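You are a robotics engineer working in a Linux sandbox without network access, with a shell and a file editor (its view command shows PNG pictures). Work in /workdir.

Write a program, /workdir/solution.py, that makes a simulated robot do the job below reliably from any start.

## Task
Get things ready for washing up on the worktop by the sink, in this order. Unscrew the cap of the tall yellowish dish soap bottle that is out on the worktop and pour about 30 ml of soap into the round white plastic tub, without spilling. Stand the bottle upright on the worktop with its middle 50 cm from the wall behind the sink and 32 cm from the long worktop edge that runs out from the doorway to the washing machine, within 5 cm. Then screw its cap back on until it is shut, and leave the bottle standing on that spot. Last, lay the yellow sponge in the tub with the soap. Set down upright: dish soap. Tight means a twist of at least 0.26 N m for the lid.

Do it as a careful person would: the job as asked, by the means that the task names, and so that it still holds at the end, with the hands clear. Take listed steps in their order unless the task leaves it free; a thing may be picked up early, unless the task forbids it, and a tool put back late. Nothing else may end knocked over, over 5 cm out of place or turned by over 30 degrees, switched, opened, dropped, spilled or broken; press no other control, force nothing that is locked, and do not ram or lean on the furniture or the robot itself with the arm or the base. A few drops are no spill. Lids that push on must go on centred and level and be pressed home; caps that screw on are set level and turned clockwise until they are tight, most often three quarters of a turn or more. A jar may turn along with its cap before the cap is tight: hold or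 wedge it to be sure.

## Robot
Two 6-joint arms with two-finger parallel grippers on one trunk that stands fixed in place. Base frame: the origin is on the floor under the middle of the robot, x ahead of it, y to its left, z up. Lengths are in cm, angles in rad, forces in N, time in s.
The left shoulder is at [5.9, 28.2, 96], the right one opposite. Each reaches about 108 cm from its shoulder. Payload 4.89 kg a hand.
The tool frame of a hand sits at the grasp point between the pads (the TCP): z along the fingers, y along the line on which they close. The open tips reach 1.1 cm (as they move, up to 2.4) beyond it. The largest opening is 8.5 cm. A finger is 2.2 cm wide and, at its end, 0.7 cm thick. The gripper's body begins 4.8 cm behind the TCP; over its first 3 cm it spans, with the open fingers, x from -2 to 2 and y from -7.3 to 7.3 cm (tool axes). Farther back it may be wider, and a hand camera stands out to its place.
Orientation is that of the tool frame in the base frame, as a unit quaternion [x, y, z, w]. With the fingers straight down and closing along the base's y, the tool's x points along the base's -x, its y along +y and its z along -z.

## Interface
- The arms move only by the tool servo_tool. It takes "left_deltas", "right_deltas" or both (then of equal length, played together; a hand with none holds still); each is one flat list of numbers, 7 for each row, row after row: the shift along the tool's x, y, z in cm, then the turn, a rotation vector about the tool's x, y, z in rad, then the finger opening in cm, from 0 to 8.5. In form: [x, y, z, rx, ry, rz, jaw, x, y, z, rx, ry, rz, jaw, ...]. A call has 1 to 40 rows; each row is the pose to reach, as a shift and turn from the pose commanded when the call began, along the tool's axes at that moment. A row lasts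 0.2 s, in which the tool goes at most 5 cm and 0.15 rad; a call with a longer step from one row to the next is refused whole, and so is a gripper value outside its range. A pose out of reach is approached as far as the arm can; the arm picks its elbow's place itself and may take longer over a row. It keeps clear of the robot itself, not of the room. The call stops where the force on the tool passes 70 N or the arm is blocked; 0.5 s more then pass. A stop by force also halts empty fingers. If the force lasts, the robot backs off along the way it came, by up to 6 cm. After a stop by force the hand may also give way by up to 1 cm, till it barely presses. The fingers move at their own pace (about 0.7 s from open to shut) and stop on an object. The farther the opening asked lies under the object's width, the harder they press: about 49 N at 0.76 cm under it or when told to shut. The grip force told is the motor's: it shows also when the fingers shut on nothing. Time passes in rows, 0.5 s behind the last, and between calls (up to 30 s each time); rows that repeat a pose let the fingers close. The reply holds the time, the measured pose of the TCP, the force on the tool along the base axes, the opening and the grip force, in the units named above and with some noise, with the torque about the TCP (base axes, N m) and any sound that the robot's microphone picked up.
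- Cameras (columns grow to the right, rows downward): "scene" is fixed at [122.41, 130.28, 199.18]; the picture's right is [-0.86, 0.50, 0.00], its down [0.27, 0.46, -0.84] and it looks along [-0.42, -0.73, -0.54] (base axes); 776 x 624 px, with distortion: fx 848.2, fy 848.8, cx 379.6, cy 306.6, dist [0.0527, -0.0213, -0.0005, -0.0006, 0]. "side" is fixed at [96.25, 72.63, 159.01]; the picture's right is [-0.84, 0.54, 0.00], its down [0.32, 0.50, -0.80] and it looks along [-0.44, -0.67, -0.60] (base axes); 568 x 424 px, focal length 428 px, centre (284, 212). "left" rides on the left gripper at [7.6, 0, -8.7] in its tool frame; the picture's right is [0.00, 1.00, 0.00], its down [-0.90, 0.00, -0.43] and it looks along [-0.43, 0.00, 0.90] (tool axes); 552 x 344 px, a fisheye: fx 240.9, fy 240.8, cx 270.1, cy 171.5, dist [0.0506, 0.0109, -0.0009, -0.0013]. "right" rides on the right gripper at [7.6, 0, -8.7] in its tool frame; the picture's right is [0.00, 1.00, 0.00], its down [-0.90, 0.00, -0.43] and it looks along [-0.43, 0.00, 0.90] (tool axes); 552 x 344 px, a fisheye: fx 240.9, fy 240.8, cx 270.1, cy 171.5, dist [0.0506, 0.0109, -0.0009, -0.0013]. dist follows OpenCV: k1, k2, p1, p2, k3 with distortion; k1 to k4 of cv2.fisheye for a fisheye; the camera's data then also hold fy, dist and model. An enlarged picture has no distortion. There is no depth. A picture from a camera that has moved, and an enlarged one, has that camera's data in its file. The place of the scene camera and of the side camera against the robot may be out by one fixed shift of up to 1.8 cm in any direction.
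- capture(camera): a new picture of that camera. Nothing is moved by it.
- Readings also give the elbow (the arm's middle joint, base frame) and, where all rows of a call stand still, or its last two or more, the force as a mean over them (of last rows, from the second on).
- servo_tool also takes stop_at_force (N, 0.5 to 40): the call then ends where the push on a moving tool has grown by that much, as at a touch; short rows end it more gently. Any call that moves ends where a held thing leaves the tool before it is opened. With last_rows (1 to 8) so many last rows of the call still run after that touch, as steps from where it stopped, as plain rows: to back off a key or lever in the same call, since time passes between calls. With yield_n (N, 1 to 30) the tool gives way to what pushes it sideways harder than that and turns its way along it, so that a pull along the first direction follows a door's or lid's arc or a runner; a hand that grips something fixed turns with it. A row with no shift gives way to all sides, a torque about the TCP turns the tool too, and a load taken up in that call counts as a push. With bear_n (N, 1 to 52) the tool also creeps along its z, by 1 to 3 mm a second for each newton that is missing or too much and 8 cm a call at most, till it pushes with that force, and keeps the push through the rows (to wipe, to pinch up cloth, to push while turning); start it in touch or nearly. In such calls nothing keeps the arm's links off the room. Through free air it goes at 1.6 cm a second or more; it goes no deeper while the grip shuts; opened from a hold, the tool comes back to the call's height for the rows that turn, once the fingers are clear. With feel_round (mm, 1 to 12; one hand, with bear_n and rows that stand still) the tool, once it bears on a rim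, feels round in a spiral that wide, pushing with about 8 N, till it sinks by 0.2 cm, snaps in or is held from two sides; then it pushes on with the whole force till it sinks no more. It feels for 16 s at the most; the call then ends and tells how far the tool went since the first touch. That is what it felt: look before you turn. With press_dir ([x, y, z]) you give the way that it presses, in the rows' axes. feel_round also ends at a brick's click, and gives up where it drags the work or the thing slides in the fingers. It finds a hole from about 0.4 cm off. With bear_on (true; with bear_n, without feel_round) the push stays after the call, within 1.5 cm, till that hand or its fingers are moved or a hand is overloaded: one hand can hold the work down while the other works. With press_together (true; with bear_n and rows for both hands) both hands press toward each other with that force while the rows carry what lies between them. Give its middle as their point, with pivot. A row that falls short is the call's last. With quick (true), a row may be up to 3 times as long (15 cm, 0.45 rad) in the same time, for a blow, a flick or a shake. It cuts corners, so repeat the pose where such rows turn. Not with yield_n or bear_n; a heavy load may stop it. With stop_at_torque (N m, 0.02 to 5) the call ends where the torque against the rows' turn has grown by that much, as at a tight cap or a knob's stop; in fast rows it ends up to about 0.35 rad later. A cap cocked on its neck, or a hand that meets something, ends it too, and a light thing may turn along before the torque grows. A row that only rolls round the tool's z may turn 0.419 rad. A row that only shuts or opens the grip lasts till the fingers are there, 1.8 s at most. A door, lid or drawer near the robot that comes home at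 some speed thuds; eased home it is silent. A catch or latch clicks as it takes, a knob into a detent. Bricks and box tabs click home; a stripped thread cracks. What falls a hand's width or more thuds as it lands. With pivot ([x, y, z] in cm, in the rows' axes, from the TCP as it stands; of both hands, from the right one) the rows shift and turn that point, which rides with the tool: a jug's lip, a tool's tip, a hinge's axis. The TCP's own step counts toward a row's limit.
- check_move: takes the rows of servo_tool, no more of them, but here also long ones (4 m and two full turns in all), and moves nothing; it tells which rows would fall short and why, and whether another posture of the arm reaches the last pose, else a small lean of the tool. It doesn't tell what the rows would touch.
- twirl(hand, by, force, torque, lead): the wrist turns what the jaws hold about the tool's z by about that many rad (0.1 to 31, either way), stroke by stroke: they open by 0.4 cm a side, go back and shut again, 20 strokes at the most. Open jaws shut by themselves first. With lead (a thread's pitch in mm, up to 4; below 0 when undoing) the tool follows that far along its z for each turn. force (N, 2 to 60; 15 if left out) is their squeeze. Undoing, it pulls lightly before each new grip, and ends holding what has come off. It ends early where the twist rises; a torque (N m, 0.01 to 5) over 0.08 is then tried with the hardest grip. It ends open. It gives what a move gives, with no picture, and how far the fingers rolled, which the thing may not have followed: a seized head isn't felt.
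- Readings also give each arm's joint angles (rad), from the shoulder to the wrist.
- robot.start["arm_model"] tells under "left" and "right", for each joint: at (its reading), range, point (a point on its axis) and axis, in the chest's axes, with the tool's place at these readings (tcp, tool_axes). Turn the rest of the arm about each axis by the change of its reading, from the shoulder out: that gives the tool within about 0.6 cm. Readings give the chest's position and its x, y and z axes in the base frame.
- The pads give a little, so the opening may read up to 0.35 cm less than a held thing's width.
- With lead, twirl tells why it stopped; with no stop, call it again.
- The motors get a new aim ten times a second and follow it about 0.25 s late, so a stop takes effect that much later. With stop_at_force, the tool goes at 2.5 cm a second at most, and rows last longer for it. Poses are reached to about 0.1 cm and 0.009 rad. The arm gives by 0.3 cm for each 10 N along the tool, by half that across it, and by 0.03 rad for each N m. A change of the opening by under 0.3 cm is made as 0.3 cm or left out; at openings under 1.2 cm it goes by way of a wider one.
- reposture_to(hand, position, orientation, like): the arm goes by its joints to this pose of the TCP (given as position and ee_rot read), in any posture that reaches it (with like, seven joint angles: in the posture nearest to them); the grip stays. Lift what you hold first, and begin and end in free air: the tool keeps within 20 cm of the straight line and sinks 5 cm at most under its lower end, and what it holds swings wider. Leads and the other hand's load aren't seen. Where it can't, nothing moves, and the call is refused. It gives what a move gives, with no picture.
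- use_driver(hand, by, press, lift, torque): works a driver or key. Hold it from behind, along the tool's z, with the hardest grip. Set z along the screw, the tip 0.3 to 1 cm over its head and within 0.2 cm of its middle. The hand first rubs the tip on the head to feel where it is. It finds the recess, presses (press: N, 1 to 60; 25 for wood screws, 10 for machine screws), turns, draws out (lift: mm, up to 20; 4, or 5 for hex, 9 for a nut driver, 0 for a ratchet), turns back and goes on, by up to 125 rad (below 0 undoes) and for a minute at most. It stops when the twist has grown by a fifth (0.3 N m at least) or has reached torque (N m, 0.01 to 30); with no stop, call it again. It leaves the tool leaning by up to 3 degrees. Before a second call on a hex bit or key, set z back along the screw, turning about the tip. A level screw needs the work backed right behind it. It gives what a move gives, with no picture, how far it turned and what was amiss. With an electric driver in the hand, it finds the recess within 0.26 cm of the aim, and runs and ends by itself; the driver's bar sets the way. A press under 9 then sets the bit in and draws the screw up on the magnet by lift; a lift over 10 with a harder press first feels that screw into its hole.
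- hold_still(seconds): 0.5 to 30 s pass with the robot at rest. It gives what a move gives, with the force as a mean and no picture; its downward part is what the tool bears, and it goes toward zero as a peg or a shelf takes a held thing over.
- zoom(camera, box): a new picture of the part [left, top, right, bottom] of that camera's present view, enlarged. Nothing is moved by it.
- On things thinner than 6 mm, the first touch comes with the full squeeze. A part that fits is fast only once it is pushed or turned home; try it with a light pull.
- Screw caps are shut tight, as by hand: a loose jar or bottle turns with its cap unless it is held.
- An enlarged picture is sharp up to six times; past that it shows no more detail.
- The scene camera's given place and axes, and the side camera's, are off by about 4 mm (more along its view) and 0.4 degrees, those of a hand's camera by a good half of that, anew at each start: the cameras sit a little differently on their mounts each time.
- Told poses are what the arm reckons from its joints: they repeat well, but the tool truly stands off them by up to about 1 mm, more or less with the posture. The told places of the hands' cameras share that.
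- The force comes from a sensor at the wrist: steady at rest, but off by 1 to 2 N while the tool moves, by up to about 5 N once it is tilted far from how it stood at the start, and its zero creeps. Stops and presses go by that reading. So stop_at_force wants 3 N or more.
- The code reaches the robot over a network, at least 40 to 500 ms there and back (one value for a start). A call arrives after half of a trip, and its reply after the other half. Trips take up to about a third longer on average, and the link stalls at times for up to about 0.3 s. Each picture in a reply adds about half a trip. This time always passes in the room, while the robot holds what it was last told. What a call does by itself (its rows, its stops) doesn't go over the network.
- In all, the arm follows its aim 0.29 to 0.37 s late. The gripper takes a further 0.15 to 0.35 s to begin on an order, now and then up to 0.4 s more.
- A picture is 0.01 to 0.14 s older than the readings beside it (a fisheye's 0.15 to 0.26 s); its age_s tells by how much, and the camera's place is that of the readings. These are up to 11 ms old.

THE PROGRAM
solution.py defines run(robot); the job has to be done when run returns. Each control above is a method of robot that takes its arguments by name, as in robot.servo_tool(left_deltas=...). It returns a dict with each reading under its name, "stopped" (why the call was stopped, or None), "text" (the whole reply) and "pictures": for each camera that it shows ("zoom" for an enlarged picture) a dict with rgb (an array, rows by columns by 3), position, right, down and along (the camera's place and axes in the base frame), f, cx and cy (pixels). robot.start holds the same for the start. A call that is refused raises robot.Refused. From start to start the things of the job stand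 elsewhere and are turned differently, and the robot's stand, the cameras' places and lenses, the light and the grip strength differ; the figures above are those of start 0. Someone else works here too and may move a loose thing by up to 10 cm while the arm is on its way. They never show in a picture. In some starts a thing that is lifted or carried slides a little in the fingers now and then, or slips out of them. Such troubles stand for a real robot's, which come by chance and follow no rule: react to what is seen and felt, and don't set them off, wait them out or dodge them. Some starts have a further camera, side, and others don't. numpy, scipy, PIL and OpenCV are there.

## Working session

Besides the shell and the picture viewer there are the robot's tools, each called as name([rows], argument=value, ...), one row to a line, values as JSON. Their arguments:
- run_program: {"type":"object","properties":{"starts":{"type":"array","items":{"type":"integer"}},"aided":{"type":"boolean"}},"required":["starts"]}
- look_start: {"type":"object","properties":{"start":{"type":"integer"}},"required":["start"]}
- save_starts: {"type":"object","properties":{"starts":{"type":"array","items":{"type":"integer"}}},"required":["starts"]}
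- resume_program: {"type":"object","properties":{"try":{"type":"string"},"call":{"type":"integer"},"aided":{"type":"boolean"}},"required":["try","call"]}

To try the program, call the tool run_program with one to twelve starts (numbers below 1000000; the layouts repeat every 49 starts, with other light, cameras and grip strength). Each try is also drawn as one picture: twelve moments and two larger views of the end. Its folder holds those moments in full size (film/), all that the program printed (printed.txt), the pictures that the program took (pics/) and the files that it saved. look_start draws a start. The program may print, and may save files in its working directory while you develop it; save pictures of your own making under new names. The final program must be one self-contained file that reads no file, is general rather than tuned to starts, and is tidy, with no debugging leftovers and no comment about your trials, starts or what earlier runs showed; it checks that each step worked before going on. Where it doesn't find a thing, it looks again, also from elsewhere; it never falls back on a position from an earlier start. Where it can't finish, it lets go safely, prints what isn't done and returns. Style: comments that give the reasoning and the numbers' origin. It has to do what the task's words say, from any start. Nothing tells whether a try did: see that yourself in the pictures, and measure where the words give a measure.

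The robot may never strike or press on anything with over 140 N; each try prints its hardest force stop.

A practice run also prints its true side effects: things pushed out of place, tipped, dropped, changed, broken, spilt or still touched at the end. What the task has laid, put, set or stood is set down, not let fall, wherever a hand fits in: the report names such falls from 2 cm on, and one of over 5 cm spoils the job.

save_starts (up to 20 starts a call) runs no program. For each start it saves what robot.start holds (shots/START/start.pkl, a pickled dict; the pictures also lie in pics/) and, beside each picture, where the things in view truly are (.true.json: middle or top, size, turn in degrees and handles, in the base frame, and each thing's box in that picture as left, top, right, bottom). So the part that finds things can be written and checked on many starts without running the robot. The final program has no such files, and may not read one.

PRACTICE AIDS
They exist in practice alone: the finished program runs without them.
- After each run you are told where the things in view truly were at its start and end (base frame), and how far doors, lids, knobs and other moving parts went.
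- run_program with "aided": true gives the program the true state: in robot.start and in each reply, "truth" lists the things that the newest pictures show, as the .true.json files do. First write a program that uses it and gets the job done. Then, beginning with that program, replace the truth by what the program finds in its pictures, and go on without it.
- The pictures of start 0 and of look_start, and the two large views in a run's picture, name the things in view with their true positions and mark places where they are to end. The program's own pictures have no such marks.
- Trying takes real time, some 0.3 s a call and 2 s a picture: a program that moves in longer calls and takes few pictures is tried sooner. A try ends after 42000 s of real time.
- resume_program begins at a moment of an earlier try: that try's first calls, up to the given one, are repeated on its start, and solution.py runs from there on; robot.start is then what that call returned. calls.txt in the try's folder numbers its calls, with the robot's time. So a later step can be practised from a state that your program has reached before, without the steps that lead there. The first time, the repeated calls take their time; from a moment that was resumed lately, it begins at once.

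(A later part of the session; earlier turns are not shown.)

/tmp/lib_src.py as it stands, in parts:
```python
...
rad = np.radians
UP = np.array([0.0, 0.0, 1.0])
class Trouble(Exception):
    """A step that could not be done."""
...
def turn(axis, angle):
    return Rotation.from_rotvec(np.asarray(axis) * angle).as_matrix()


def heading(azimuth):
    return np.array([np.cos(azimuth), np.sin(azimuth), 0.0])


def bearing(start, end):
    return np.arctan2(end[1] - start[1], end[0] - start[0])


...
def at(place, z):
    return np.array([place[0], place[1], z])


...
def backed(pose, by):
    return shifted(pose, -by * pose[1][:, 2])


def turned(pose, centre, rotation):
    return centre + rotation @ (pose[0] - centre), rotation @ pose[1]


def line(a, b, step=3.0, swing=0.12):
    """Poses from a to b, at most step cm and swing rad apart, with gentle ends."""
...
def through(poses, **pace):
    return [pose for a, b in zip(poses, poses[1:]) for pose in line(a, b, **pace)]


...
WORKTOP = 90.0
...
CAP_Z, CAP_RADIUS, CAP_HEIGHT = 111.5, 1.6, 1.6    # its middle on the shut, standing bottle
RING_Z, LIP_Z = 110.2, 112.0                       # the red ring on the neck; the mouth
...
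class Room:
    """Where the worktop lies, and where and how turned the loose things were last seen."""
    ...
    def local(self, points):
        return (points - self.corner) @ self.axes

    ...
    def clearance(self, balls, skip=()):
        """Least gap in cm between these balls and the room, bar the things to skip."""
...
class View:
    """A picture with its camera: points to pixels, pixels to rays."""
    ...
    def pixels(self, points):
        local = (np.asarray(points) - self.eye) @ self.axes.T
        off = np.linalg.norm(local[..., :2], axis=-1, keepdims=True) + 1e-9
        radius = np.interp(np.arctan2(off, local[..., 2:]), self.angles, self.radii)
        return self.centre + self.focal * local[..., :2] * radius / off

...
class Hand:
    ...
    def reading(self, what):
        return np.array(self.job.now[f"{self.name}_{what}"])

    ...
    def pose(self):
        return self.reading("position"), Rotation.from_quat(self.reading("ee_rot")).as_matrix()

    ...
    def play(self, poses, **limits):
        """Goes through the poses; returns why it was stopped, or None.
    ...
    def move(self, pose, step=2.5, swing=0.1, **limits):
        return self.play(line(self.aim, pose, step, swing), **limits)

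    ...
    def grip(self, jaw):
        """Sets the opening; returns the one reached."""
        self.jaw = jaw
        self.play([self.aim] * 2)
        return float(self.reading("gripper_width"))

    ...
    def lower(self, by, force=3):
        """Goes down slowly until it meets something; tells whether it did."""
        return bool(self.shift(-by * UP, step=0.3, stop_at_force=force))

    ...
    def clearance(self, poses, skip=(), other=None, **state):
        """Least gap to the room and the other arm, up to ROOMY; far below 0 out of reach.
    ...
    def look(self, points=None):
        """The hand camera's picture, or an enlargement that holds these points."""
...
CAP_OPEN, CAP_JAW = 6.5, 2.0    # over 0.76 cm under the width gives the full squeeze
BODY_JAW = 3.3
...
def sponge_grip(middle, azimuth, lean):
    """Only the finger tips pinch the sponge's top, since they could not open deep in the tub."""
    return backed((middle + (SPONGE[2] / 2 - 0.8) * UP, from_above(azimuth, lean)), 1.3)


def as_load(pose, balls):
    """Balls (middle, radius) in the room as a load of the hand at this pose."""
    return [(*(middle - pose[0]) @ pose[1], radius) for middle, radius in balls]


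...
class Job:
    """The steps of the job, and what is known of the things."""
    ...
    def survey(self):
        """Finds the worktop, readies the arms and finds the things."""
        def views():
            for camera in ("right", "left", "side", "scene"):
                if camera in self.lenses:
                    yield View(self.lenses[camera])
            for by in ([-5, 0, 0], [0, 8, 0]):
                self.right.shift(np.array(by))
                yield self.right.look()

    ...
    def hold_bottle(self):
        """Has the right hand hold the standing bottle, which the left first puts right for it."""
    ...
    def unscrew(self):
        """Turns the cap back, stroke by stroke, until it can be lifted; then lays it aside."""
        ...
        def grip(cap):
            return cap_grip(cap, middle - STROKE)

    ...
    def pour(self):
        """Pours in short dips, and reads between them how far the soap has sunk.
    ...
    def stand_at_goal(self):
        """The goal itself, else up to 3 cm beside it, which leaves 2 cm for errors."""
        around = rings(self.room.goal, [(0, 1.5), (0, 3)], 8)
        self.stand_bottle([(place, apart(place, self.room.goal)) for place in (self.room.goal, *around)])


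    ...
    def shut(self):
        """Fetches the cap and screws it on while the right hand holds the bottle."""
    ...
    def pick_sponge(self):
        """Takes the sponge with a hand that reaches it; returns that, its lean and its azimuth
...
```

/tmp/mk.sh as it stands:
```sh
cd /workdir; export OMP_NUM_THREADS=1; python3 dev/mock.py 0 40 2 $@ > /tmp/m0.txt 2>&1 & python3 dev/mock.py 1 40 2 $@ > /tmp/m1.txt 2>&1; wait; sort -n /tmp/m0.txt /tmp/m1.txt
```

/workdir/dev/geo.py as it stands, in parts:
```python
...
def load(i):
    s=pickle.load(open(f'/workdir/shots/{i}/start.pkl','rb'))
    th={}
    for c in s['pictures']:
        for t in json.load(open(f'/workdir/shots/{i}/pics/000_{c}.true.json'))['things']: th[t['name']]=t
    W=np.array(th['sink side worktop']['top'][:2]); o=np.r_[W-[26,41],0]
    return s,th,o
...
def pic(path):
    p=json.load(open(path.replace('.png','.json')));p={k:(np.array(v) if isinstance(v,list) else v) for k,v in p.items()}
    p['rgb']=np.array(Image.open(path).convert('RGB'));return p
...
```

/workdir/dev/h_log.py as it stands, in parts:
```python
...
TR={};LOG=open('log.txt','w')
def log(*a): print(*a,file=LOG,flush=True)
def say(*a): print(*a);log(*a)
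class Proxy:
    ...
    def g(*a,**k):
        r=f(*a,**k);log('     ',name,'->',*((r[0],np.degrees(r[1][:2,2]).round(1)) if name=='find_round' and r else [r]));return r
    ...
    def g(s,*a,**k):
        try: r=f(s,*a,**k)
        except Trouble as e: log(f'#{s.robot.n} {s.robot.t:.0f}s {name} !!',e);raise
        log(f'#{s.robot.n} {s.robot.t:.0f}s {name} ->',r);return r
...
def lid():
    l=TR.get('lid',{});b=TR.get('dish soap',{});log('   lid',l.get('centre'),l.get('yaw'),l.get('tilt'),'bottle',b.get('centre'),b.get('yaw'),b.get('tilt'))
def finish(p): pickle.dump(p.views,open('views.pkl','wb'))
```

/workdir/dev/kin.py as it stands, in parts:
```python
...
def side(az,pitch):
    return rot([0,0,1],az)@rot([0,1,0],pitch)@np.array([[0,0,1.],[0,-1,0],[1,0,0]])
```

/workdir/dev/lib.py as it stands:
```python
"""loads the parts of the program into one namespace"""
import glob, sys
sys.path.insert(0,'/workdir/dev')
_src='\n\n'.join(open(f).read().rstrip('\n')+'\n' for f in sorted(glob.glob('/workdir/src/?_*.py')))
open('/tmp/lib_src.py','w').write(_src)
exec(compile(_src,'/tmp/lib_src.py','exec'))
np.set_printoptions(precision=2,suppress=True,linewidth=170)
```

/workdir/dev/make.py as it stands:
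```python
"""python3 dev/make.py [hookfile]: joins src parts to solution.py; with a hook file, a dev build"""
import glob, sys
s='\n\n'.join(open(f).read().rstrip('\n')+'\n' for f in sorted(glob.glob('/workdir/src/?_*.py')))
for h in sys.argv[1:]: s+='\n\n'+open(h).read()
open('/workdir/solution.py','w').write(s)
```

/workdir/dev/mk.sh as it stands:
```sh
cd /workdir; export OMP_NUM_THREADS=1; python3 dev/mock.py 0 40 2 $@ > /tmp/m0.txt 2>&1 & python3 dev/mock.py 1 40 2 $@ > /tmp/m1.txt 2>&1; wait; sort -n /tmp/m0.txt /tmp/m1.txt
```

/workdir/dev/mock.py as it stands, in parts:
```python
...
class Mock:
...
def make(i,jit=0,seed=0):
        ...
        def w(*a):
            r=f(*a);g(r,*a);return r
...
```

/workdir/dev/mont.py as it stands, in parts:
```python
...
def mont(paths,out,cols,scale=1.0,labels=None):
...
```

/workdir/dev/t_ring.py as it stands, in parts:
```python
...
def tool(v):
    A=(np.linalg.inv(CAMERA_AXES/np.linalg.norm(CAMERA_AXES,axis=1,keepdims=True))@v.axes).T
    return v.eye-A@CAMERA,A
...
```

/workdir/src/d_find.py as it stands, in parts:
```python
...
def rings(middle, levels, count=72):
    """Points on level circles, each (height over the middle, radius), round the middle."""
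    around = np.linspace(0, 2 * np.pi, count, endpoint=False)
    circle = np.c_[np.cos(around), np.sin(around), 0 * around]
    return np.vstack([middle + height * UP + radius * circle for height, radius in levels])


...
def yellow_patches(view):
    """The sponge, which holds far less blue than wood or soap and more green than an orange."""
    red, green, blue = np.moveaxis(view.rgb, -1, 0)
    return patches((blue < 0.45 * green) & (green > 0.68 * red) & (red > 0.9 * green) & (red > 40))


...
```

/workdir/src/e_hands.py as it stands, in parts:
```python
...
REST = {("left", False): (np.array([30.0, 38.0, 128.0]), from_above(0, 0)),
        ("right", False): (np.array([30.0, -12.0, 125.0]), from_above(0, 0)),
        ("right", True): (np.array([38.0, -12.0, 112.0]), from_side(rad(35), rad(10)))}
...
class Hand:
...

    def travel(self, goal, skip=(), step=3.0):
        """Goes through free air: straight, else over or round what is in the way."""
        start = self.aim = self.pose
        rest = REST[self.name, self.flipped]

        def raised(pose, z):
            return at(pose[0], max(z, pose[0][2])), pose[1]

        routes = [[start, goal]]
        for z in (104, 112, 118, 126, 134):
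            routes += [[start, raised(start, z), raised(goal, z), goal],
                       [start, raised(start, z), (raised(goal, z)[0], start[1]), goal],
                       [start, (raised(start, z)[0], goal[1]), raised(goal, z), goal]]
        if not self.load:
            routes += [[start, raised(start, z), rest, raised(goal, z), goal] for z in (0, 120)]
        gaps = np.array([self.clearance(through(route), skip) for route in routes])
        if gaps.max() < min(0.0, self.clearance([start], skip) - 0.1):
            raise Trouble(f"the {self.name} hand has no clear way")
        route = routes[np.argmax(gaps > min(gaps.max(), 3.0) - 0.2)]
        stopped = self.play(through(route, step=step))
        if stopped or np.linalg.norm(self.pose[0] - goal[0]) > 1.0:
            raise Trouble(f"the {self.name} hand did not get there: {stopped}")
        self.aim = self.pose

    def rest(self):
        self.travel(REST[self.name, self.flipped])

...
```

```bash
cd /workdir; cat > dev/h_resume.py <<'E'
def resumed(robot, cap=False, bottle=False):
    """a Job at a resumed moment, with the room from the truth"""
    P=Proxy(robot);st=dict(robot.start);st['pictures']={}
    for c in('scene','left','right'): st['pictures'].update(P.capture(camera=c)['pictures'])
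    P.start=st;j=Job(P)
    j.room=room=Room(at(TR['sink side worktop']['top'],0)-[26,41,0],0.)
    room.things={'bottle':at(TR['dish soap']['centre'],CAP_Z),'tub':at(TR['food tub']['centre'],97),'sponge':np.array(TR['sponge']['centre'])}
    room.turns={'bottle':rad(TR['dish soap']['yaw']),'tub':UP,'sponge':rad(90),'cap':UP}
    if 'lid' in TR and TR['lid']['centre'][2]<93: room.things['cap']=np.array(TR['lid']['centre'])
    for h in(j.left,j.right):
        h.jaw=float(min(8.5,h.reading('gripper_width')))
        if h.reading('grip_force')>20: h.jaw=CAP_JAW if h is j.left else BODY_JAW
    if j.right.jaw==BODY_JAW:
        r=j.right;tcp,tool=r.pose;place=room.things['bottle'];az=bearing([0,0],tool[:,2])
        j.held=(at(place,RING_Z)-tcp)@tool,tool.T@turn(UP,az);r.holds='bottle'
        r.load=as_load(r.pose,[(at(place,WORKTOP+h),q) for h,q in((4.5,3.6),(9,3.6),(13,3.6),(17,2.6),(20.5,1.8))])
    return P,j
E
cat > dev/x_tight.py <<'E'
def run(robot):
    P,j=resumed(robot);L=j.left;cap=j.room.things['bottle']
    def step(a):
        p=turned(L.aim,cap,turn(UP,a));L.play([p]*4)
        return np.degrees(bearing([0,0],L.pose[1][:,1])),L.reading('torque')[2],j.right.reading('torque')[2]
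    say('now',step(0))
    L.grip(4.6);say('free',step(0),step(0));L.grip(CAP_JAW)
    if TR['food tub']['centre'][1]>0:
        for k in range(22): say('tighten',np.round(step(-0.012),3))
        L.look();lid()
    else:
        for k in range(16): say('undo',np.round(step(0.006),3))
        L.look();lid()
    finish(P)
E
python3 dev/make.py dev/h_log.py dev/h_resume.py dev/x_tight.py; python3 - <<'E'
import json;print([t for t in json.load(open('/workdir/shots/0/pics/000_scene.true.json')) if 'worktop' in str(t)][:1])
E
grep -n "" runs/015_start0/calls.txt | sed -n 133,137p | cut -c1-200
```

```text
[]
133:133 286.0 s servo_tool
134:134 291.7 s servo_tool
135:135 293.4 s servo_tool
136:136 295.0 s servo_tool
137:137 296.7 s servo_tool
```

```bash
cd /workdir; head -c 900 shots/0/pics/000_scene.true.json; echo; grep -n "worktop" dev/geo.py
```

```text
{"time_s": 0.0, "things": [{"name": "dish soap", "centre": [76.7, 33.0, 101.0], "size": [7.2, 4.3, 22.0], "yaw": -43.0, "tilt": 0, "foot_top_z": [90.0, 112.0], "box": [301, 407, 344, 506]}, {"name": "food tub", "centre": [64.0, 3.6, 93.5], "size": [12.0, 11.4, 7.0], "yaw": -30.0, "tilt": 0, "foot_top_z": [90.0, 97.0], "box": [284, 341, 344, 401]}, {"name": "sink side worktop", "top": [74.0, 6.0, 90.0], "size": [44.0, 34.0], "yaw": 180.0}, {"name": "sponge", "centre": [65.0, -23.5, 93.0], "corners": [[62.1, -28.2, 93.8], [67.9, -28.2, 92.2], [67.8, -18.7, 93.8], [62.0, -18.8, 93.8]], "top_z": 94.9, "box": [237, 293, 279, 333]}]}
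7:    W=np.array(th['sink side worktop']['top'][:2]); o=np.r_[W-[26,41],0]
```

resume_program(try="015_start0", call=134, aided=true)

```text
start 0: the program ran to its end; ended at 334 s after 31 calls; force stops 0; side effects: dish soap is still touched; dish soap/cap is still touched; picture: runs/016_start0/film.png
truly, at the start (base frame, cm): dish soap middle [76.7, 33.0, 101.0], turned -43.0 degrees; food tub middle [64.0, 3.6, 93.5], turned -30.0 degrees; sink side worktop top [74.0, 6.0, 90.0], turned 180.0 degrees; sponge middle [65.0, -23.5, 93.0]
truly, at the end (base frame, cm): dish soap middle [78.7, 14.9, 101.0], turned 9.0 degrees; food tub middle [64.0, 3.6, 93.5], turned -30.0 degrees; sink side worktop top [74.0, 6.0, 90.0], turned 180.0 degrees; sponge middle [65.0, -23.5, 93.0]; lid middle [78.7, 15.0, 111.6], turned 47.0 degrees; citrus press middle [98.3, 41.0, 102.6], turned -90.0 degrees; citrus press lever middle [103.2, 41.0, 126.1], turned to -0.0 degrees (shut 0.0, open 76.0); thin kitchen roll middle [92.4, -21.2, 102.3], turned 180.0 degrees; roll holder middle [90.5, -21.2, 103.7], turned 180.0 degrees; water glass middle [81.0, 53.5, 94.8], turned 180.0 degrees; cleaning cloth middle [63.5, -21.9, 90.7], its own corners [[73.4, -10.7, 90.4], [71.1, -16.3, 90.8], [61.7, -32.4, 90.2], [71.9, -31.3, 90.3]], 60% lying open; full kitchen roll middle [79.2, -25.5, 100.7], turned 180.0 degrees; coffee mill crank middle [90.0, 58.2, 109.4], turned to -0.0 degrees (shut 0.0, open 360.0)
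truly, parts that move: citrus press lever turns from 0 (shut) to 76 (open) degrees: -0 at the start, -0 to -0 on the way, -0 at the end; coffee mill crank turns from 0 (shut) to 360 (open) degrees: -0 at the start, -0 to -0 on the way, -0 at the end; coffee mill drawer slides from 0 (shut) to 75 (open) mm: -0 at the start, -0 to -0 on the way, -0 at the end
now (np.float64(57.562353307985134), np.float64(-0.17), np.float64(0.21))
free (np.float64(57.82949799757324), np.float64(0.03), np.float64(-0.01)) (np.float64(57.82949799757324), np.float64(0.02), np.float64(0.01))
tighten [57.31  0.21 -0.15]
tighten [56.94  0.38 -0.28]
tighten [56.09  0.38 -0.29]
tighten [55.73  0.38 -0.32]
tighten [54.88  0.41 -0.35]
tighten [54.52  0.38 -0.33]
tighten [53.67  0.4  -0.32]
tighten [53.03  0.39 -0.29]
tighten [52.18  0.41 -0.34]
tighten [51.7   0.42 -0.36]
tighten [50.93  0.47 -0.34]
tighten [50.23  0.46 -0.38]
tighten [49.56  0.49 -0.44]
tighten [49.1   0.49 -0.44]
tighten [48.45  0.52 -0.47]
tighten [47.71  0.49 -0.47]
tighten [46.98  0.52 -0.47]
tighten [46.46  0.49 -0.47]
tighten [45.57  0.49 -0.46]
tighten [44.95  0.51 -0.45]
tighten [44.19  0.49 -0.48]
tighten [43.56  0.49 -0.46]
```

resume_program(try="015_start18", call=110, aided=true)

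```text
start 18: the program ran to its end; ended at 306 s after 25 calls; force stops 0; side effects: dish soap is still touched; dish soap/cap is still touched; picture: runs/017_start18/film.png
truly, at the start (base frame, cm): dish soap middle [54.2, 35.0, 101.0], turned 92.0 degrees; food tub middle [63.1, -1.6, 93.5], turned 134.0 degrees; sink side worktop top [74.0, -4.0, 90.0], turned 180.0 degrees; sponge middle [65.0, -33.5, 93.0]; lid middle [54.2, 35.0, 111.5], turned 92.0 degrees; cleaning cloth middle [63.5, -31.9, 90.7], its own corners [[73.4, -20.7, 90.4], [71.1, -26.3, 90.8], [61.7, -42.4, 90.2], [71.9, -41.3, 90.3]], 60% lying open
truly, at the end (base frame, cm): dish soap middle [79.8, 5.3, 101.0], turned 25.0 degrees; food tub middle [63.1, -1.6, 93.5], turned 134.0 degrees; sink side worktop top [74.0, -4.0, 90.0], turned 180.0 degrees; sponge middle [65.0, -33.5, 93.0]; lid middle [79.8, 5.3, 111.6], turned 101.0 degrees; citrus press middle [98.3, 31.0, 102.6], turned -90.0 degrees; citrus press lever middle [103.2, 31.0, 126.1], turned to -0.0 degrees (shut 0.0, open 76.0); thin kitchen roll middle [92.4, -31.2, 102.3], turned 180.0 degrees; water glass middle [81.0, 43.5, 94.8], turned 180.0 degrees; roll holder middle [90.5, -31.2, 103.7], turned 180.0 degrees; full kitchen roll middle [79.2, -35.5, 100.7], turned 180.0 degrees; cleaning cloth middle [63.5, -31.9, 90.7], its own corners [[73.4, -20.7, 90.4], [71.1, -26.3, 90.8], [61.7, -42.4, 90.2], [71.9, -41.3, 90.3]], 60% lying open; coffee mill crank middle [90.0, 48.2, 109.4], turned to -0.0 degrees (shut 0.0, open 360.0)
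truly, parts that move: coffee mill crank turns from 0 (shut) to 360 (open) degrees: -0 at the start, -0 to -0 on the way, -0 at the end; coffee mill drawer slides from 0 (shut) to 75 (open) mm: -0 at the start, -0 to -0 on the way, -0 at the end; citrus press lever turns from 0 (shut) to 76 (open) degrees: -0 at the start, -0 to -0 on the way, -0 at the end
now (np.float64(50.87295892715899), np.float64(-0.08), np.float64(0.14))
free (np.float64(50.87295892715899), np.float64(0.0), np.float64(0.08)) (np.float64(50.87295892715899), np.float64(-0.02), np.float64(0.09))
undo [51.12 -0.13  0.25]
undo [51.35 -0.19  0.28]
undo [51.4  -0.24  0.29]
undo [51.86 -0.37  0.42]
undo [52.24 -0.36  0.42]
undo [52.24 -0.37  0.44]
undo [52.72 -0.35  0.46]
undo [53.08 -0.32  0.4 ]
undo [53.6  -0.35  0.42]
undo [54.06 -0.31  0.4 ]
undo [54.08 -0.32  0.41]
undo [54.6  -0.32  0.39]
undo [55.07 -0.31  0.37]
undo [55.07 -0.32  0.41]
undo [55.66 -0.3   0.38]
undo [56.15 -0.29  0.35]
```

```bash
cd /workdir; for s in 0 9; do awk '/pick_sponge/{f=1} f' runs/015_start$s/log.txt | cut -c1-150; done; cat > /tmp/t2.py <<'E'
import sys; sys.path.insert(0,'/workdir/dev')
from lib import *; from views import views; from mont import mont; import re
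fs=[];ls=[]
for s in (0,2,9,18):
    v=views(f'015_start{s}');v=[v[-3],v[-2],v[-1]]
    fs+=[x[3] for x in v];ls+=[f'{s} #{x[0]}' for x in v];print(v[-1][2]['sponge'])
mont(fs,'/tmp/m.png',3,1,ls)
E
python3 /tmp/t2.py
```

```text
#150 324s pick_sponge -> (<<run_path>.Hand object at 0x7f14e11797f0>, np.float64(0.17453292519943295), np.float64(-1.632414646628157))
   ~sponge now [64.0, 3.1, 100.7] None None
   #152 330.2 |l [64.04, 3.74, 104.27] F[-0.8, -0.4, -0.2] T[0.04, -0.15, 0.02] w4.16 g2.8 
   #154 note tub err [0.  0.1 3.5] [64.   3.7 97. ] [0. 0. 1.]
   ~sponge now [64.0, 3.3, 98.8] None None
   #155 331.9 |l [64.03, 3.93, 102.39] F[-0.4, -0.3, -0.3] T[0.02, -0.08, 0.01] w4.16 g3.1 
   ~food tub now [63.9, 2.7, 93.5] -30.0 0
   ~sponge now [64.0, 2.5, 94.0] None None
   #156 338.2 |l [64.11, 3.95, 96.6] F[0.2, 0.4, 4.6] T[-0.11, 0.03, -0.01] w4.16 g3.2 
   ~sponge now [63.9, 2.6, 94.7] None None
   #157 340.3 |l [64.06, 3.97, 96.56] F[0.3, 0.5, -0.7] T[-0.1, 0.03, 0.0] w6.37 g0.2 
   #158 342.6 |l [64.06, 3.96, 101.4] F[0.2, 0.1, -1.3] T[-0.06, 0.01, -0.01] w6.37 g0.0 
   #160 344.7 |l [64.06, 3.96, 101.39] F[0.0, -0.1, -1.0] T[-0.02, -0.02, 0.0] w1.99 g0.0 
   #161 349.1 |l [64.03, 3.96, 98.06] F[-0.7, 0.0, 2.2] T[-0.11, -0.1, 0.02] w2.03 g0.2 |r [38.0, -11.99, 112.0] F[-0.4, 0.6, 0.1] T[0.02, 0.03, -0.1]
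   #162 350.8 |l [64.0, 3.88, 106.04] F[-0.5, 0.2, -0.9] T[-0.07, -0.07, 0.01] w1.99 g0.1 
#163 351s lay_sponge -> None
#128 328s pick_sponge -> (<<run_path>.Hand object at 0x7f0ff40c17f0>, np.float64(0.17453292519943295), np.float64(-1.5400292921458765))
   ~sponge now [58.8, -8.3, 101.0] None None
   #130 334.0 |l [58.72, -7.41, 104.39] F[-0.7, -0.2, 0.6] T[0.05, -0.1, 0.0] w4.28 g3.7 
   #132 note tub err [-0.15  0.3   3.5 ] [58.75 -7.1  97.  ] [0. 0. 1.]
   ~sponge now [58.8, -7.8, 99.0] None None
   #133 336.7 |l [58.76, -6.89, 102.38] F[-0.6, 0.3, 0.4] T[-0.03, -0.08, 0.0] w4.28 g3.3 
   ~food tub now [58.8, -8.1, 93.5] 114.0 0
   ~sponge now [58.9, -8.1, 94.1] None None
   #134 343.3 |l [58.76, -6.87, 96.57] F[-0.4, 0.9, 2.7] T[-0.13, -0.04, 0.01] w4.28 g3.9 
   ~sponge now [58.8, -8.2, 94.9] None None
   #135 345.1 |l [58.78, -6.87, 96.49] F[-0.2, 0.4, 0.5] T[-0.03, -0.02, 0.01] w6.28 g0.1 
   #136 347.7 |l [58.78, -6.87, 101.48] F[-1.1, -0.1, -0.1] T[-0.01, -0.14, 0.01] w6.28 g0.1 
   #138 350.2 |l [58.78, -6.87, 101.47] F[-0.7, -0.2, 0.5] T[0.02, -0.09, -0.01] w1.99 g0.1 
   ~sponge now [58.9, -8.2, 94.0] None None
   #139 355.1 |l [58.84, -6.91, 97.77] F[-1.2, 0.7, 2.9] T[-0.11, -0.16, 0.04] w1.99 g0.1 |r [37.91, -11.98, 112.01] F[-4.7, 1.1, 2.8] T[-0.2, 0.23, -
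   #140 357.1 |l [58.8, -6.9, 105.74] F[-1.5, 0.5, -0.6] T[-0.09, -0.22, 0.02] w1.99 g0.1 
#141 357s lay_sponge -> None
{'name': 'sponge', 'centre': [63.9, 2.6, 94.7], 'corners': [[66.2, -2.4, 95.7], [67.1, 6.6, 92.8], [61.7, 7.4, 93.4], [60.7, -1.5, 96.7]], 'top_z': 98.9}
{'name': 'sponge', 'centre': [85.6, -12.2, 94.5], 'corners': [[86.5, -17.5, 95.8], [90.7, -13.8, 95.5], [85.0, -7.1, 93.3], [80.5, -10.5, 93.7]], 'top_z': 98.5}
{'name': 'sponge', 'centre': [58.9, -8.2, 94.6], 'corners': [[56.2, -12.7, 96.3], [61.8, -12.5, 96.3], [61.3, -3.6, 94.0], [56.1, -3.7, 93.9]], 'top_z': 98.6}
{'name': 'sponge', 'centre': [63.2, -2.3, 94.3], 'corners': [[61.0, -7.1, 95.5], [66.6, -6.3, 95.5], [65.2, 2.6, 94.1], [59.8, 1.8, 94.1]], 'top_z': 97.9}
```

View /tmp/m.png

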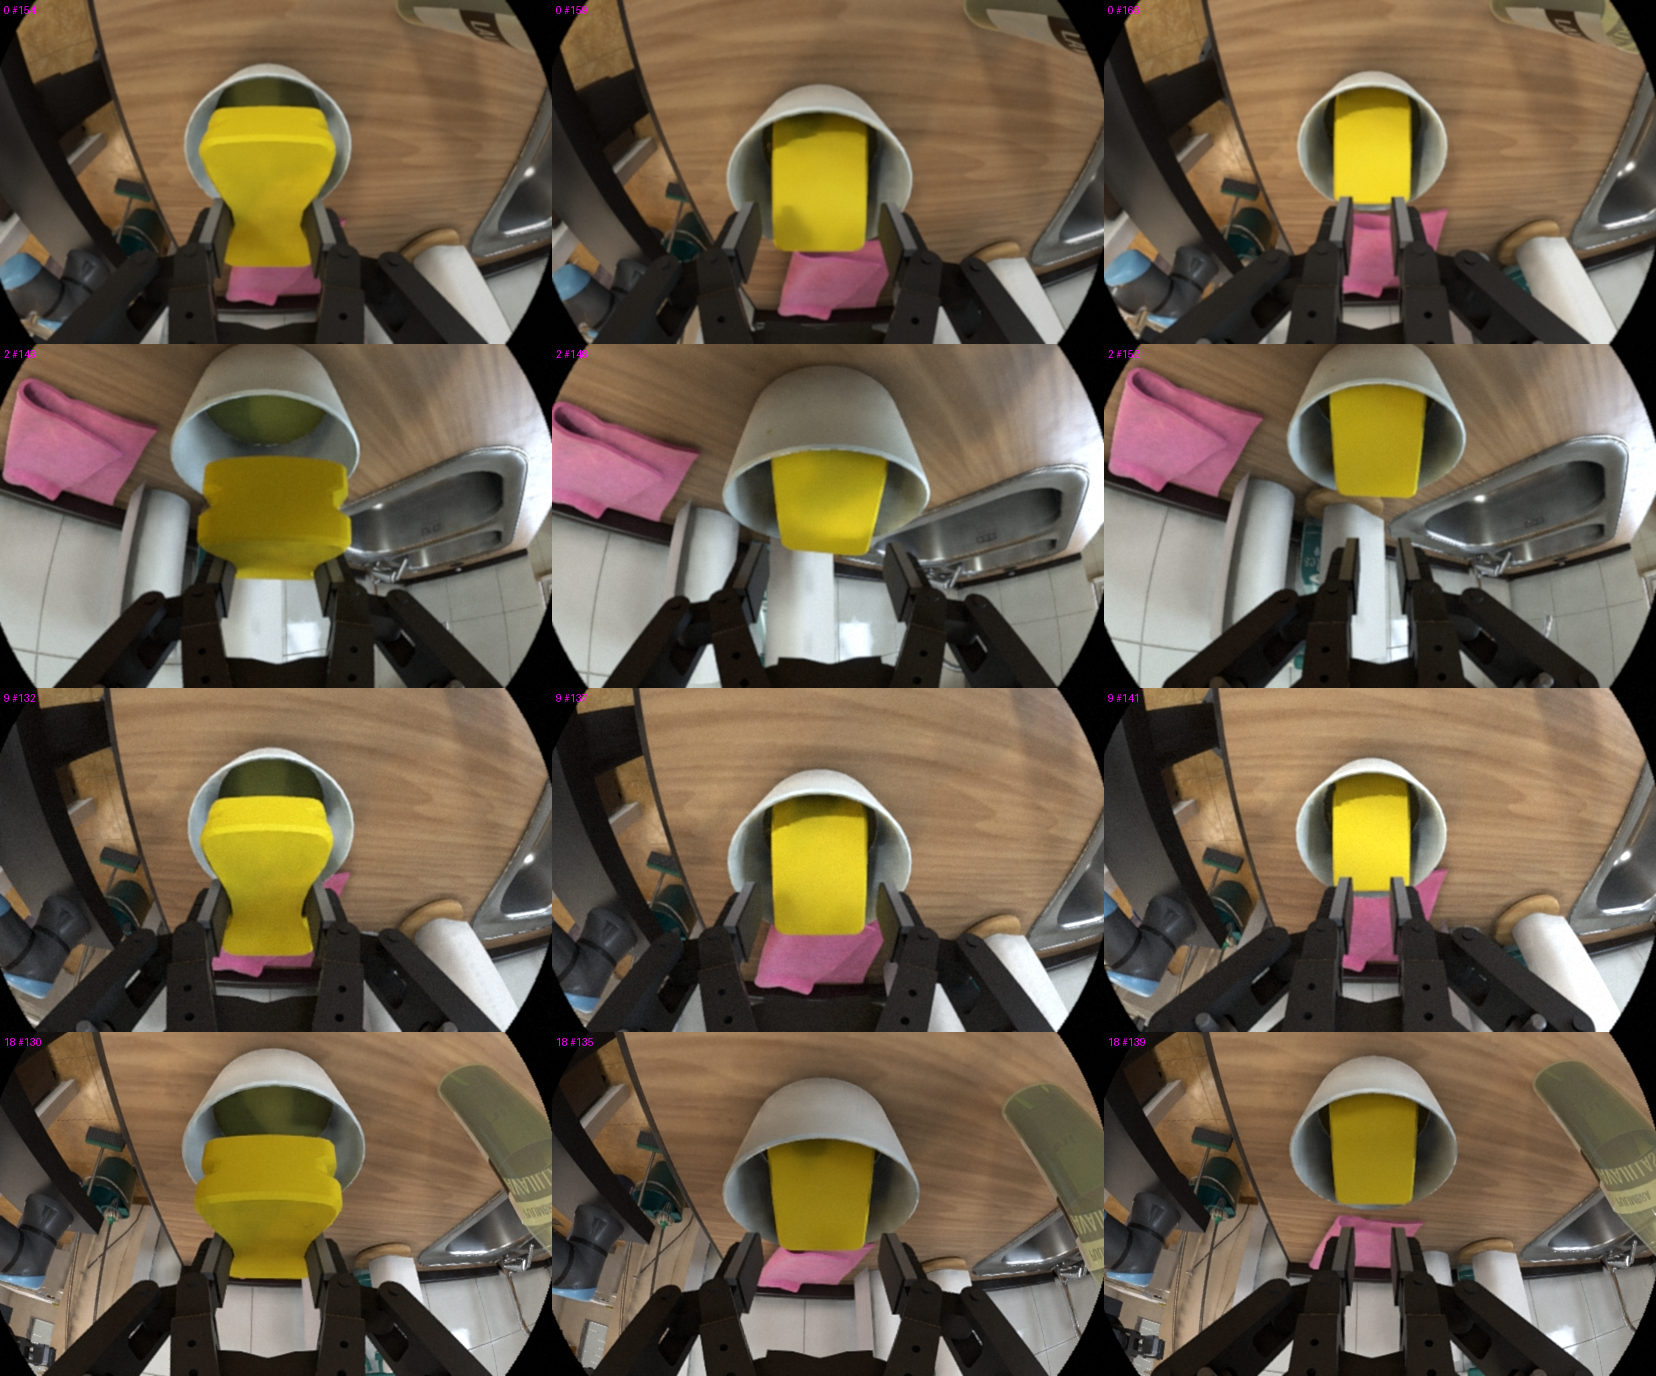

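```bash
cd /workdir; grep -h "note sponge" runs/015_start*/log.txt | cut -c1-100; cat > dev/x_press.py <<'E'
def run(robot):
    P,j=resumed(robot);L=j.left;L.jaw=2.0
    top=L.aim;az=bearing([0,0],-top[1][:,0]);tub=j.room.things['tub']
    lean=np.arccos(-top[1][2,2]);say('lean',np.degrees(lean))
    def tell(): L.look();say(TR['sponge'],TR['food tub']['centre'],TR['food tub']['tilt'])
    for along,F in((0,9),(2.6,9),(-2.2,9),(0,9)):
        p=backed((at(tub,100)+along*heading(az),top[1]),2.3)
        L.move(p);m=L.lower(7,force=F);say(along,m,'tip z',backed(L.pose,-2.3)[0][2],L.reading('force'));L.move(p,step=1);tell()
    finish(P)
E
python3 dev/make.py dev/h_log.py dev/h_resume.py dev/x_press.py
```

```text
   #7 note sponge err [-0.45  0.03  0.76] [ 64.55 -23.47  93.76] 1.6
   #8 note sponge err [-0.86  1.05  1.11] [ 64.14 -22.45  94.11] 1.55
   #142 note sponge err [-0.4  -0.15  0.53] [ 64.6  -23.65  93.53] 1.6
   #143 note sponge err [-0.88  0.95  1.1 ] [ 64.12 -22.55  94.1 ] 1.54
   #146 note sponge err [-0.1   0.46  0.53] [ 64.9  -23.04  93.53] 1.58
   #8 note sponge err [-0.43 -0.41  0.06] [ 64.57 -33.91  93.06] 1.57
   #9 note sponge err [-1.01  0.87  0.84] [ 63.99 -32.63  93.84] 1.54
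   #118 note sponge err [-0.4  -0.5  -0.02] [ 64.6  -34.    92.98] 1.58
   #119 note sponge err [-1.04  0.95  0.95] [ 63.96 -32.55  93.95] 1.54
   #122 note sponge err [-0.29  0.44  0.39] [ 64.71 -33.06  93.39] 1.57
   #8 note sponge err [0.2  0.19 0.33] [ 70.2  -33.31  93.33] 1.6
   #9 note sponge err [-0.28  1.41  0.9 ] [ 69.72 -32.09  93.9 ] 1.55
   #131 note sponge err [-0.    0.76  0.49] [ 70.   -32.74  93.49] 1.58
   #132 note sponge err [-0.3   1.43  0.94] [ 69.7  -32.07  93.94] 1.55
   #135 note sponge err [0.22 0.36 0.07] [ 70.22 -33.14  93.07] 1.58
   #8 note sponge err [-0.29  0.17  0.13] [ 69.71 -28.33  93.13] 1.59
   #9 note sponge err [-0.86  1.43  1.04] [ 69.14 -27.07  94.04] 1.55
   #8 note sponge err [-0.07 -0.64  0.39] [ 64.93 -34.14  93.39] 1.58
   #9 note sponge err [-0.75  0.95  1.52] [ 64.25 -32.55  94.52] 1.54
   #129 note sponge err [-0.04 -0.82  0.23] [ 64.96 -34.32  93.23] 1.59
   #130 note sponge err [-0.75  0.88  1.41] [ 64.25 -32.62  94.41] 1.55
   #133 note sponge err [0.06 0.38 0.41] [ 65.06 -33.12  93.41] 1.57
   #7 note sponge err [-0.04 -0.72 -0.06] [ 59.96 -29.22  92.94] 1.59
   #8 note sponge err [-0.7   0.92  0.98] [ 59.3  -27.58  93.98] 1.55
   #120 note sponge err [-0.26 -0.35  0.23] [ 59.74 -28.85  93.23] 1.59
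   #121 note sponge err [-0.7   0.9   0.95] [ 59.3  -27.6   93.95] 1.55
   #124 note sponge err [-0.19  0.63  0.28] [ 59.81 -27.87  93.28] 1.58
```

resume_program(try="015_start0", call=160, aided=true)

```text
start 0: the program ran to its end; ended at 388 s after 19 calls; force stops 0; side effects: none; picture: runs/018_start0/film.png
truly, at the start (base frame, cm): dish soap middle [76.7, 33.0, 101.0], turned -43.0 degrees; food tub middle [64.0, 3.6, 93.5], turned -30.0 degrees; sink side worktop top [74.0, 6.0, 90.0], turned 180.0 degrees; sponge middle [65.0, -23.5, 93.0]
truly, at the end (base frame, cm): dish soap middle [78.7, 14.8, 101.0], turned 10.0 degrees; food tub middle [64.0, 3.3, 93.5], turned -30.0 degrees; sink side worktop top [74.0, 6.0, 90.0], turned 180.0 degrees; sponge middle [64.1, 3.3, 92.5]; lid middle [78.7, 14.8, 111.6], turned 61.0 degrees; cleaning cloth middle [63.5, -21.9, 90.7], its own corners [[73.4, -10.6, 90.4], [71.0, -16.2, 90.8], [61.7, -32.4, 90.2], [71.9, -31.3, 90.3]], 60% lying open; full kitchen roll middle [79.2, -25.5, 100.7], turned 180.0 degrees; thin kitchen roll middle [92.4, -21.2, 102.3], turned 180.0 degrees; roll holder middle [90.5, -21.2, 103.7], turned 180.0 degrees; glass cleaner middle [91.7, -30.4, 103.2], turned 35.0 degrees; spray trigger middle [89.5, -32.0, 111.1], turned to -0.0 degrees (shut 0.0, open 20.0)
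truly, parts that move: citrus press lever turns from 0 (shut) to 76 (open) degrees: -0 at the start, -0 to -0 on the way, -0 at the end; coffee mill crank turns from 0 (shut) to 360 (open) degrees: -0 at the start, -0 to -0 on the way, -0 at the end; spray trigger turns from 0 (shut) to 20 (open) degrees: -0 at the start, -0 to -0 on the way, -0 at the end
lean 10.144177312932145
0 True tip z 94.25767416570379 [-0.5 -0.4  5.6]
{'name': 'sponge', 'centre': [64.0, 2.6, 94.1], 'corners': [[66.3, -2.2, 95.3], [67.1, 6.7, 93.7], [61.6, 7.4, 93.7], [60.8, -1.5, 95.4]], 'top_z': 97.8} [63.9, 2.7, 93.5] 0
2.6 True tip z 93.91427891251726 [-0.3 -1.3  5.3]
{'name': 'sponge', 'centre': [64.1, 3.3, 92.6], 'corners': [[66.4, -1.4, 94.2], [67.2, 7.3, 93.7], [61.8, 8.0, 93.8], [60.9, -0.8, 94.2]], 'top_z': 94.6} [64.0, 3.3, 93.5] 0
-2.2 True tip z 93.90480077483952 [-1.1  0.7  5.2]
{'name': 'sponge', 'centre': [64.1, 3.3, 92.6], 'corners': [[66.5, -1.4, 94.3], [67.2, 7.3, 93.6], [61.8, 8.1, 93.7], [60.9, -0.8, 94.2]], 'top_z': 94.6} [64.0, 3.3, 93.5] 0
0 True tip z 93.92779854454685 [-0.9 -0.1  5.8]
{'name': 'sponge', 'centre': [64.1, 3.3, 92.5], 'corners': [[66.4, -1.4, 94.1], [67.2, 7.3, 93.7], [61.8, 8.1, 93.9], [60.9, -0.8, 94.0]], 'top_z': 94.5} [64.0, 3.3, 93.5] 0
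```

```bash
cd /workdir; cat > /tmp/t4.py <<'E'
import sys; sys.path.insert(0,'/workdir/dev')
from lib import *; from views import views; from geo import pic; import re
S=[]
for s in (0,2,6,9,18,26):
    V={v[0]:v for v in views(f'015_start{s}')}
    for l in open(f'runs/015_start{s}/log.txt'):
        m=re.match(r'   #(\d+) note sponge err',l)
        if m and V[int(m[1])][1]=='zoom':
            v=V[int(m[1])];w=View(pic(v[3]));S.append((w,yellow_patches(w)[0],np.array(v[2]['sponge']['centre'])))
ways=rings(np.zeros(3),[(0,1)],36)[:,:2].T
def pts(mid,size,r):
    corners=np.array([[x,y,z] for x in(-1,1) for y in(-1,1) for z in(-1,1)])
    return mid+np.vstack([rings(c*(size/2-[r,r,0]),[(0,r)],12) for c in corners])@turn(UP,rad(90)).T
def f(x):
    return np.concatenate([((w.pixels(pts(c+[*x[4+2*k:6+2*k],0],x[:3],x[3]))@ways).max(0)-(p@ways).max(0))*np.linalg.norm(c-w.eye)/w.focal[0] for k,(w,p,c) in enumerate(S)])
r=least_squares(f,[9.5,5.8,3.8,.7]+[0]*2*len(S),loss='soft_l1',f_scale=.1);print(r.x[:4],r.x[4:].reshape(-1,2).mean(0),r.x[4:].reshape(-1,2).std(0),np.abs(r.fun).mean())
E
python3 /tmp/t4.py; cat > /tmp/t1.py <<'E'
import sys; sys.path.insert(0,'/workdir/dev')
from mock import *
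for i in(10,11,15,23):
    m,j=make(i);j.survey();j.hold_bottle();j.unscrew();j.pour();j.stand_at_goal();j.shut()
    h,lean,az=j.pick_sponge();g=sponge_grip(at(j.room.things['tub'],102),az,lean)
    print(i,h.name,np.degrees([lean,az,bearing([0,0],h.aim[1][:,2])]),j.room.local(h.aim[0]),j.room.local(g[0]),h.clearance([h.aim]),h.clearance([g]))
    up=(at(h.aim[0],104),h.aim[1])
    print([float(round(h.clearance([p]),1)) for p in through([h.aim,up,g])])
E
python3 /tmp/t1.py
```

```text
10 left [ 30.    -3.32 -90.  ] [17.   12.15 97.23] [ 36.45  30.04 104.23] 2.7500000000000058 2.4
[2.8, 2.8, 2.8, 2.8, 2.3, 2.0, 1.9, 1.7, 1.2, -0.3, -2.0, -1.0, 0.6, 2.2, 0.7, 0.4, 1.4, 2.4, 2.4, 2.4, 2.4, 2.4]
11 left [ 30.   -65.02 -90.  ] [17.   12.15 97.23] [ 45.83  45.49 104.23] 2.7500000000000058 2.4
[2.8, 2.8, 2.8, 2.8, 2.0, 1.6, 1.6, 1.6, 1.1, -0.2, 0.2, 2.1, 3.9, 3.0, 3.6, 1.8, -0.1, -1.2, -1.1, -0.1, 1.3, 2.3, 2.4, 2.4, 2.4]
15 left [ 10.   -80.83 -90.  ] [17.   11.73 97.38] [ 34.16  30.82 104.38] 2.7499999999999987 2.4
[2.7, 2.7, 2.7, 2.7, 1.9, 0.9, -0.2, 0.4, -0.3, 0.4, 2.6, 2.3, 2.3, 2.4, 2.4, 2.4]
23 right [ 40.   -76.44 -90.  ] [17.   12.34 97.1 ] [ 47.    27.91 104.1 ] 2.8255194918818787 0.9724608091588123
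[2.8, 2.8, 2.8, 2.8, 1.9, 1.2, 0.3, -0.2, -1.4, -2.6, -2.6, -1.4, -2.2, -2.6, -2.6, -2.0, -1.1, -0.3, 0.4, 1.0]Traceback (most recent call last):
  File "/tmp/t4.py", line 9, in <module>
    v=V[int(m[1])];w=View(pic(v[3]));S.append((w,yellow_patches(w)[0],np.array(v[2]['sponge']['centre'])))
                                                 ~~~~~~~~~~~~~~~~~^^^
IndexError: list index out of range
```

```bash
cd /workdir; python3 - <<'E'
s=open('src/e_hands.py').read()
a=s.index('    def travel(');b=s.index('    def rest(self)')
s=s[:a]+'''    def routes(self, start, goal):
        """Ways through free air, the plainest first: straight, over the top, round the side."""
        def raised(pose, z):
            return at(pose[0], max(z, pose[0][2])), pose[1]

        yield [start, goal]
        for z in (104, 112, 118, 126, 134):
            first, last = raised(start, z), raised(goal, z)
            yield [start, first, last, goal]
            yield [start, first, (last[0], start[1]), goal]
            yield [start, (first[0], goal[1]), last, goal]
        for z in (104, 112, 120):
            first, last = raised(start, z), raised(goal, z)
            way = line(first, last)
            for aside in rings(np.zeros(3), [(0, 8), (0, 16)], 8):
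                for axes in (way[len(way) // 2][1], start[1], goal[1]):
                    yield [start, first, ((first[0] + last[0]) / 2 + aside, axes), last, goal]
            if not self.load:
                yield [start, first, REST[self.name, self.flipped], last, goal]

    def travel(self, goal, step=3.0):
        """Goes by the first route that keeps 2.5 cm, or as much as its ends do, from everything."""
        start = self.aim = self.pose
        leaving, options = self.clearance([start]), []
        enough = min(2.5, leaving, self.clearance([goal])) - 0.2
        for route in self.routes(start, goal):
            options.append((self.clearance(through(route)), route))
            if options[-1][0] > enough:
                break
        gap, route = max(options, key=lambda option: option[0])
        if gap < min(0.0, leaving - 0.2):
            raise Trouble(f"the {self.name} hand has no clear way")
        stopped = self.play(through(route, step=step))
        if stopped or np.linalg.norm(self.pose[0] - goal[0]) > 1.0:
            raise Trouble(f"the {self.name} hand did not get there: {stopped}")
        self.aim = self.pose

'''+s[b:]
open('src/e_hands.py','w').write(s)
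E
grep -n "travel(" src/*.py | grep -v "def " | cut -c1-140; sed -i 's/if m and V\[int(m\[1\])\]\[1\]==.zoom.:/if m and V[int(m[1])][1]=="zoom" and yellow_patches(View(pic(V[int(m[1])][3]))):/' /tmp/t4.py; python3 /tmp/t4.py; bash dev/mk.sh | grep -v "b \[32. 50.\].* $"
```

```text
src/e_hands.py:131:        self.travel(REST[self.name, self.flipped])
src/e_hands.py:136:        self.travel(start)
src/f_job.py:109:                self.left.travel(pose)
src/f_job.py:125:            hand.travel(backed(grip(place), 6))
src/f_job.py:206:            right.travel(backed(hold, 12))
src/g_cap.py:29:        left.travel(cap_grip(place + 2 * UP, azimuth, lean), step=2)
src/g_cap.py:69:            self.left.travel(backed(cap_grip(self.room.things["cap"], azimuth, lean), 6))
src/h_pour.py:116:            self.right.travel(self.peeping(*aim)[0], step=2)
src/h_pour.py:153:            right.travel(over(3), step=2)
src/i_shut.py:31:        left.travel(cap_grip(at(place, CAP_Z + 4.5), middle), step=2)
src/j_sponge.py:41:            hand.travel(backed(sponge_grip(middle, azimuth, lean), 6))
src/j_sponge.py:60:        hand.travel(sponge_grip(at(room.things["tub"], 102), azimuth, lean), step=2)
[9.79 6.07 3.59 0.65] [-0.    0.49] [0.47 2.15] 0.352615711009439
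11  [ 48. -35.] b [32. 50.] t [46.1 44.9] 1 -1.5 ['unscrew', 'put_cap_down', 'lower'] 250 2.7 Trouble('the left hand has no clear way')['lay_sponge', 'travel']
```

```bash
cd /workdir; python3 - <<'E'
def sub(f,a,b):
    s=open(f).read();assert s.count(a)==1,(f,a,s.count(a));open(f,'w').write(s.replace(a,b))
sub('src/e_hands.py','''            for aside in rings(np.zeros(3), [(0, 8), (0, 16)], 8):
                for axes in (way[len(way) // 2][1], start[1], goal[1]):
                    yield [start, first, ((first[0] + last[0]) / 2 + aside, axes), last, goal]
''','''            for place in rings((first[0] + last[0]) / 2, [(0, 8), (0, 16)], 8):
                for axes in (way[len(way) // 2][1], start[1], goal[1]):
                    yield [start, raised(start, 104), (place, axes), goal]
''')
E
python3 dev/mock.py 11 12 1; cat >> /tmp/t4.py <<'E'
e=np.abs(r.fun).reshape(len(S),-1).mean(1);print(e.round(2))
S=[s for s,k in zip(S,e) if k<.2]
r=least_squares(f,[9.5,5.8,3.8,.7]+[0]*2*len(S),loss='soft_l1',f_scale=.1);print(r.x[:4],r.x[4:].reshape(-1,2).mean(0),r.x[4:].reshape(-1,2).std(0),np.abs(r.fun).mean())
E
python3 /tmp/t4.py
```

```text
11  [ 48. -35.] b [32. 50.] t [46.1 44.9] 1 -1.5 ['unscrew', 'put_cap_down', 'lower'] 282 2.3 
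[9.79 6.07 3.59 0.65] [-0.    0.49] [0.47 2.15] 0.352615711009439
[0.04 0.04 0.04 0.05 0.04 0.04 0.1  0.08 0.05 5.24 0.04 0.04 0.06 0.04 0.03 0.05 0.03]
[9.83 6.08 3.59 0.67] [-0.1  -0.04] [0.23 0.31] 0.04700635259143748
```

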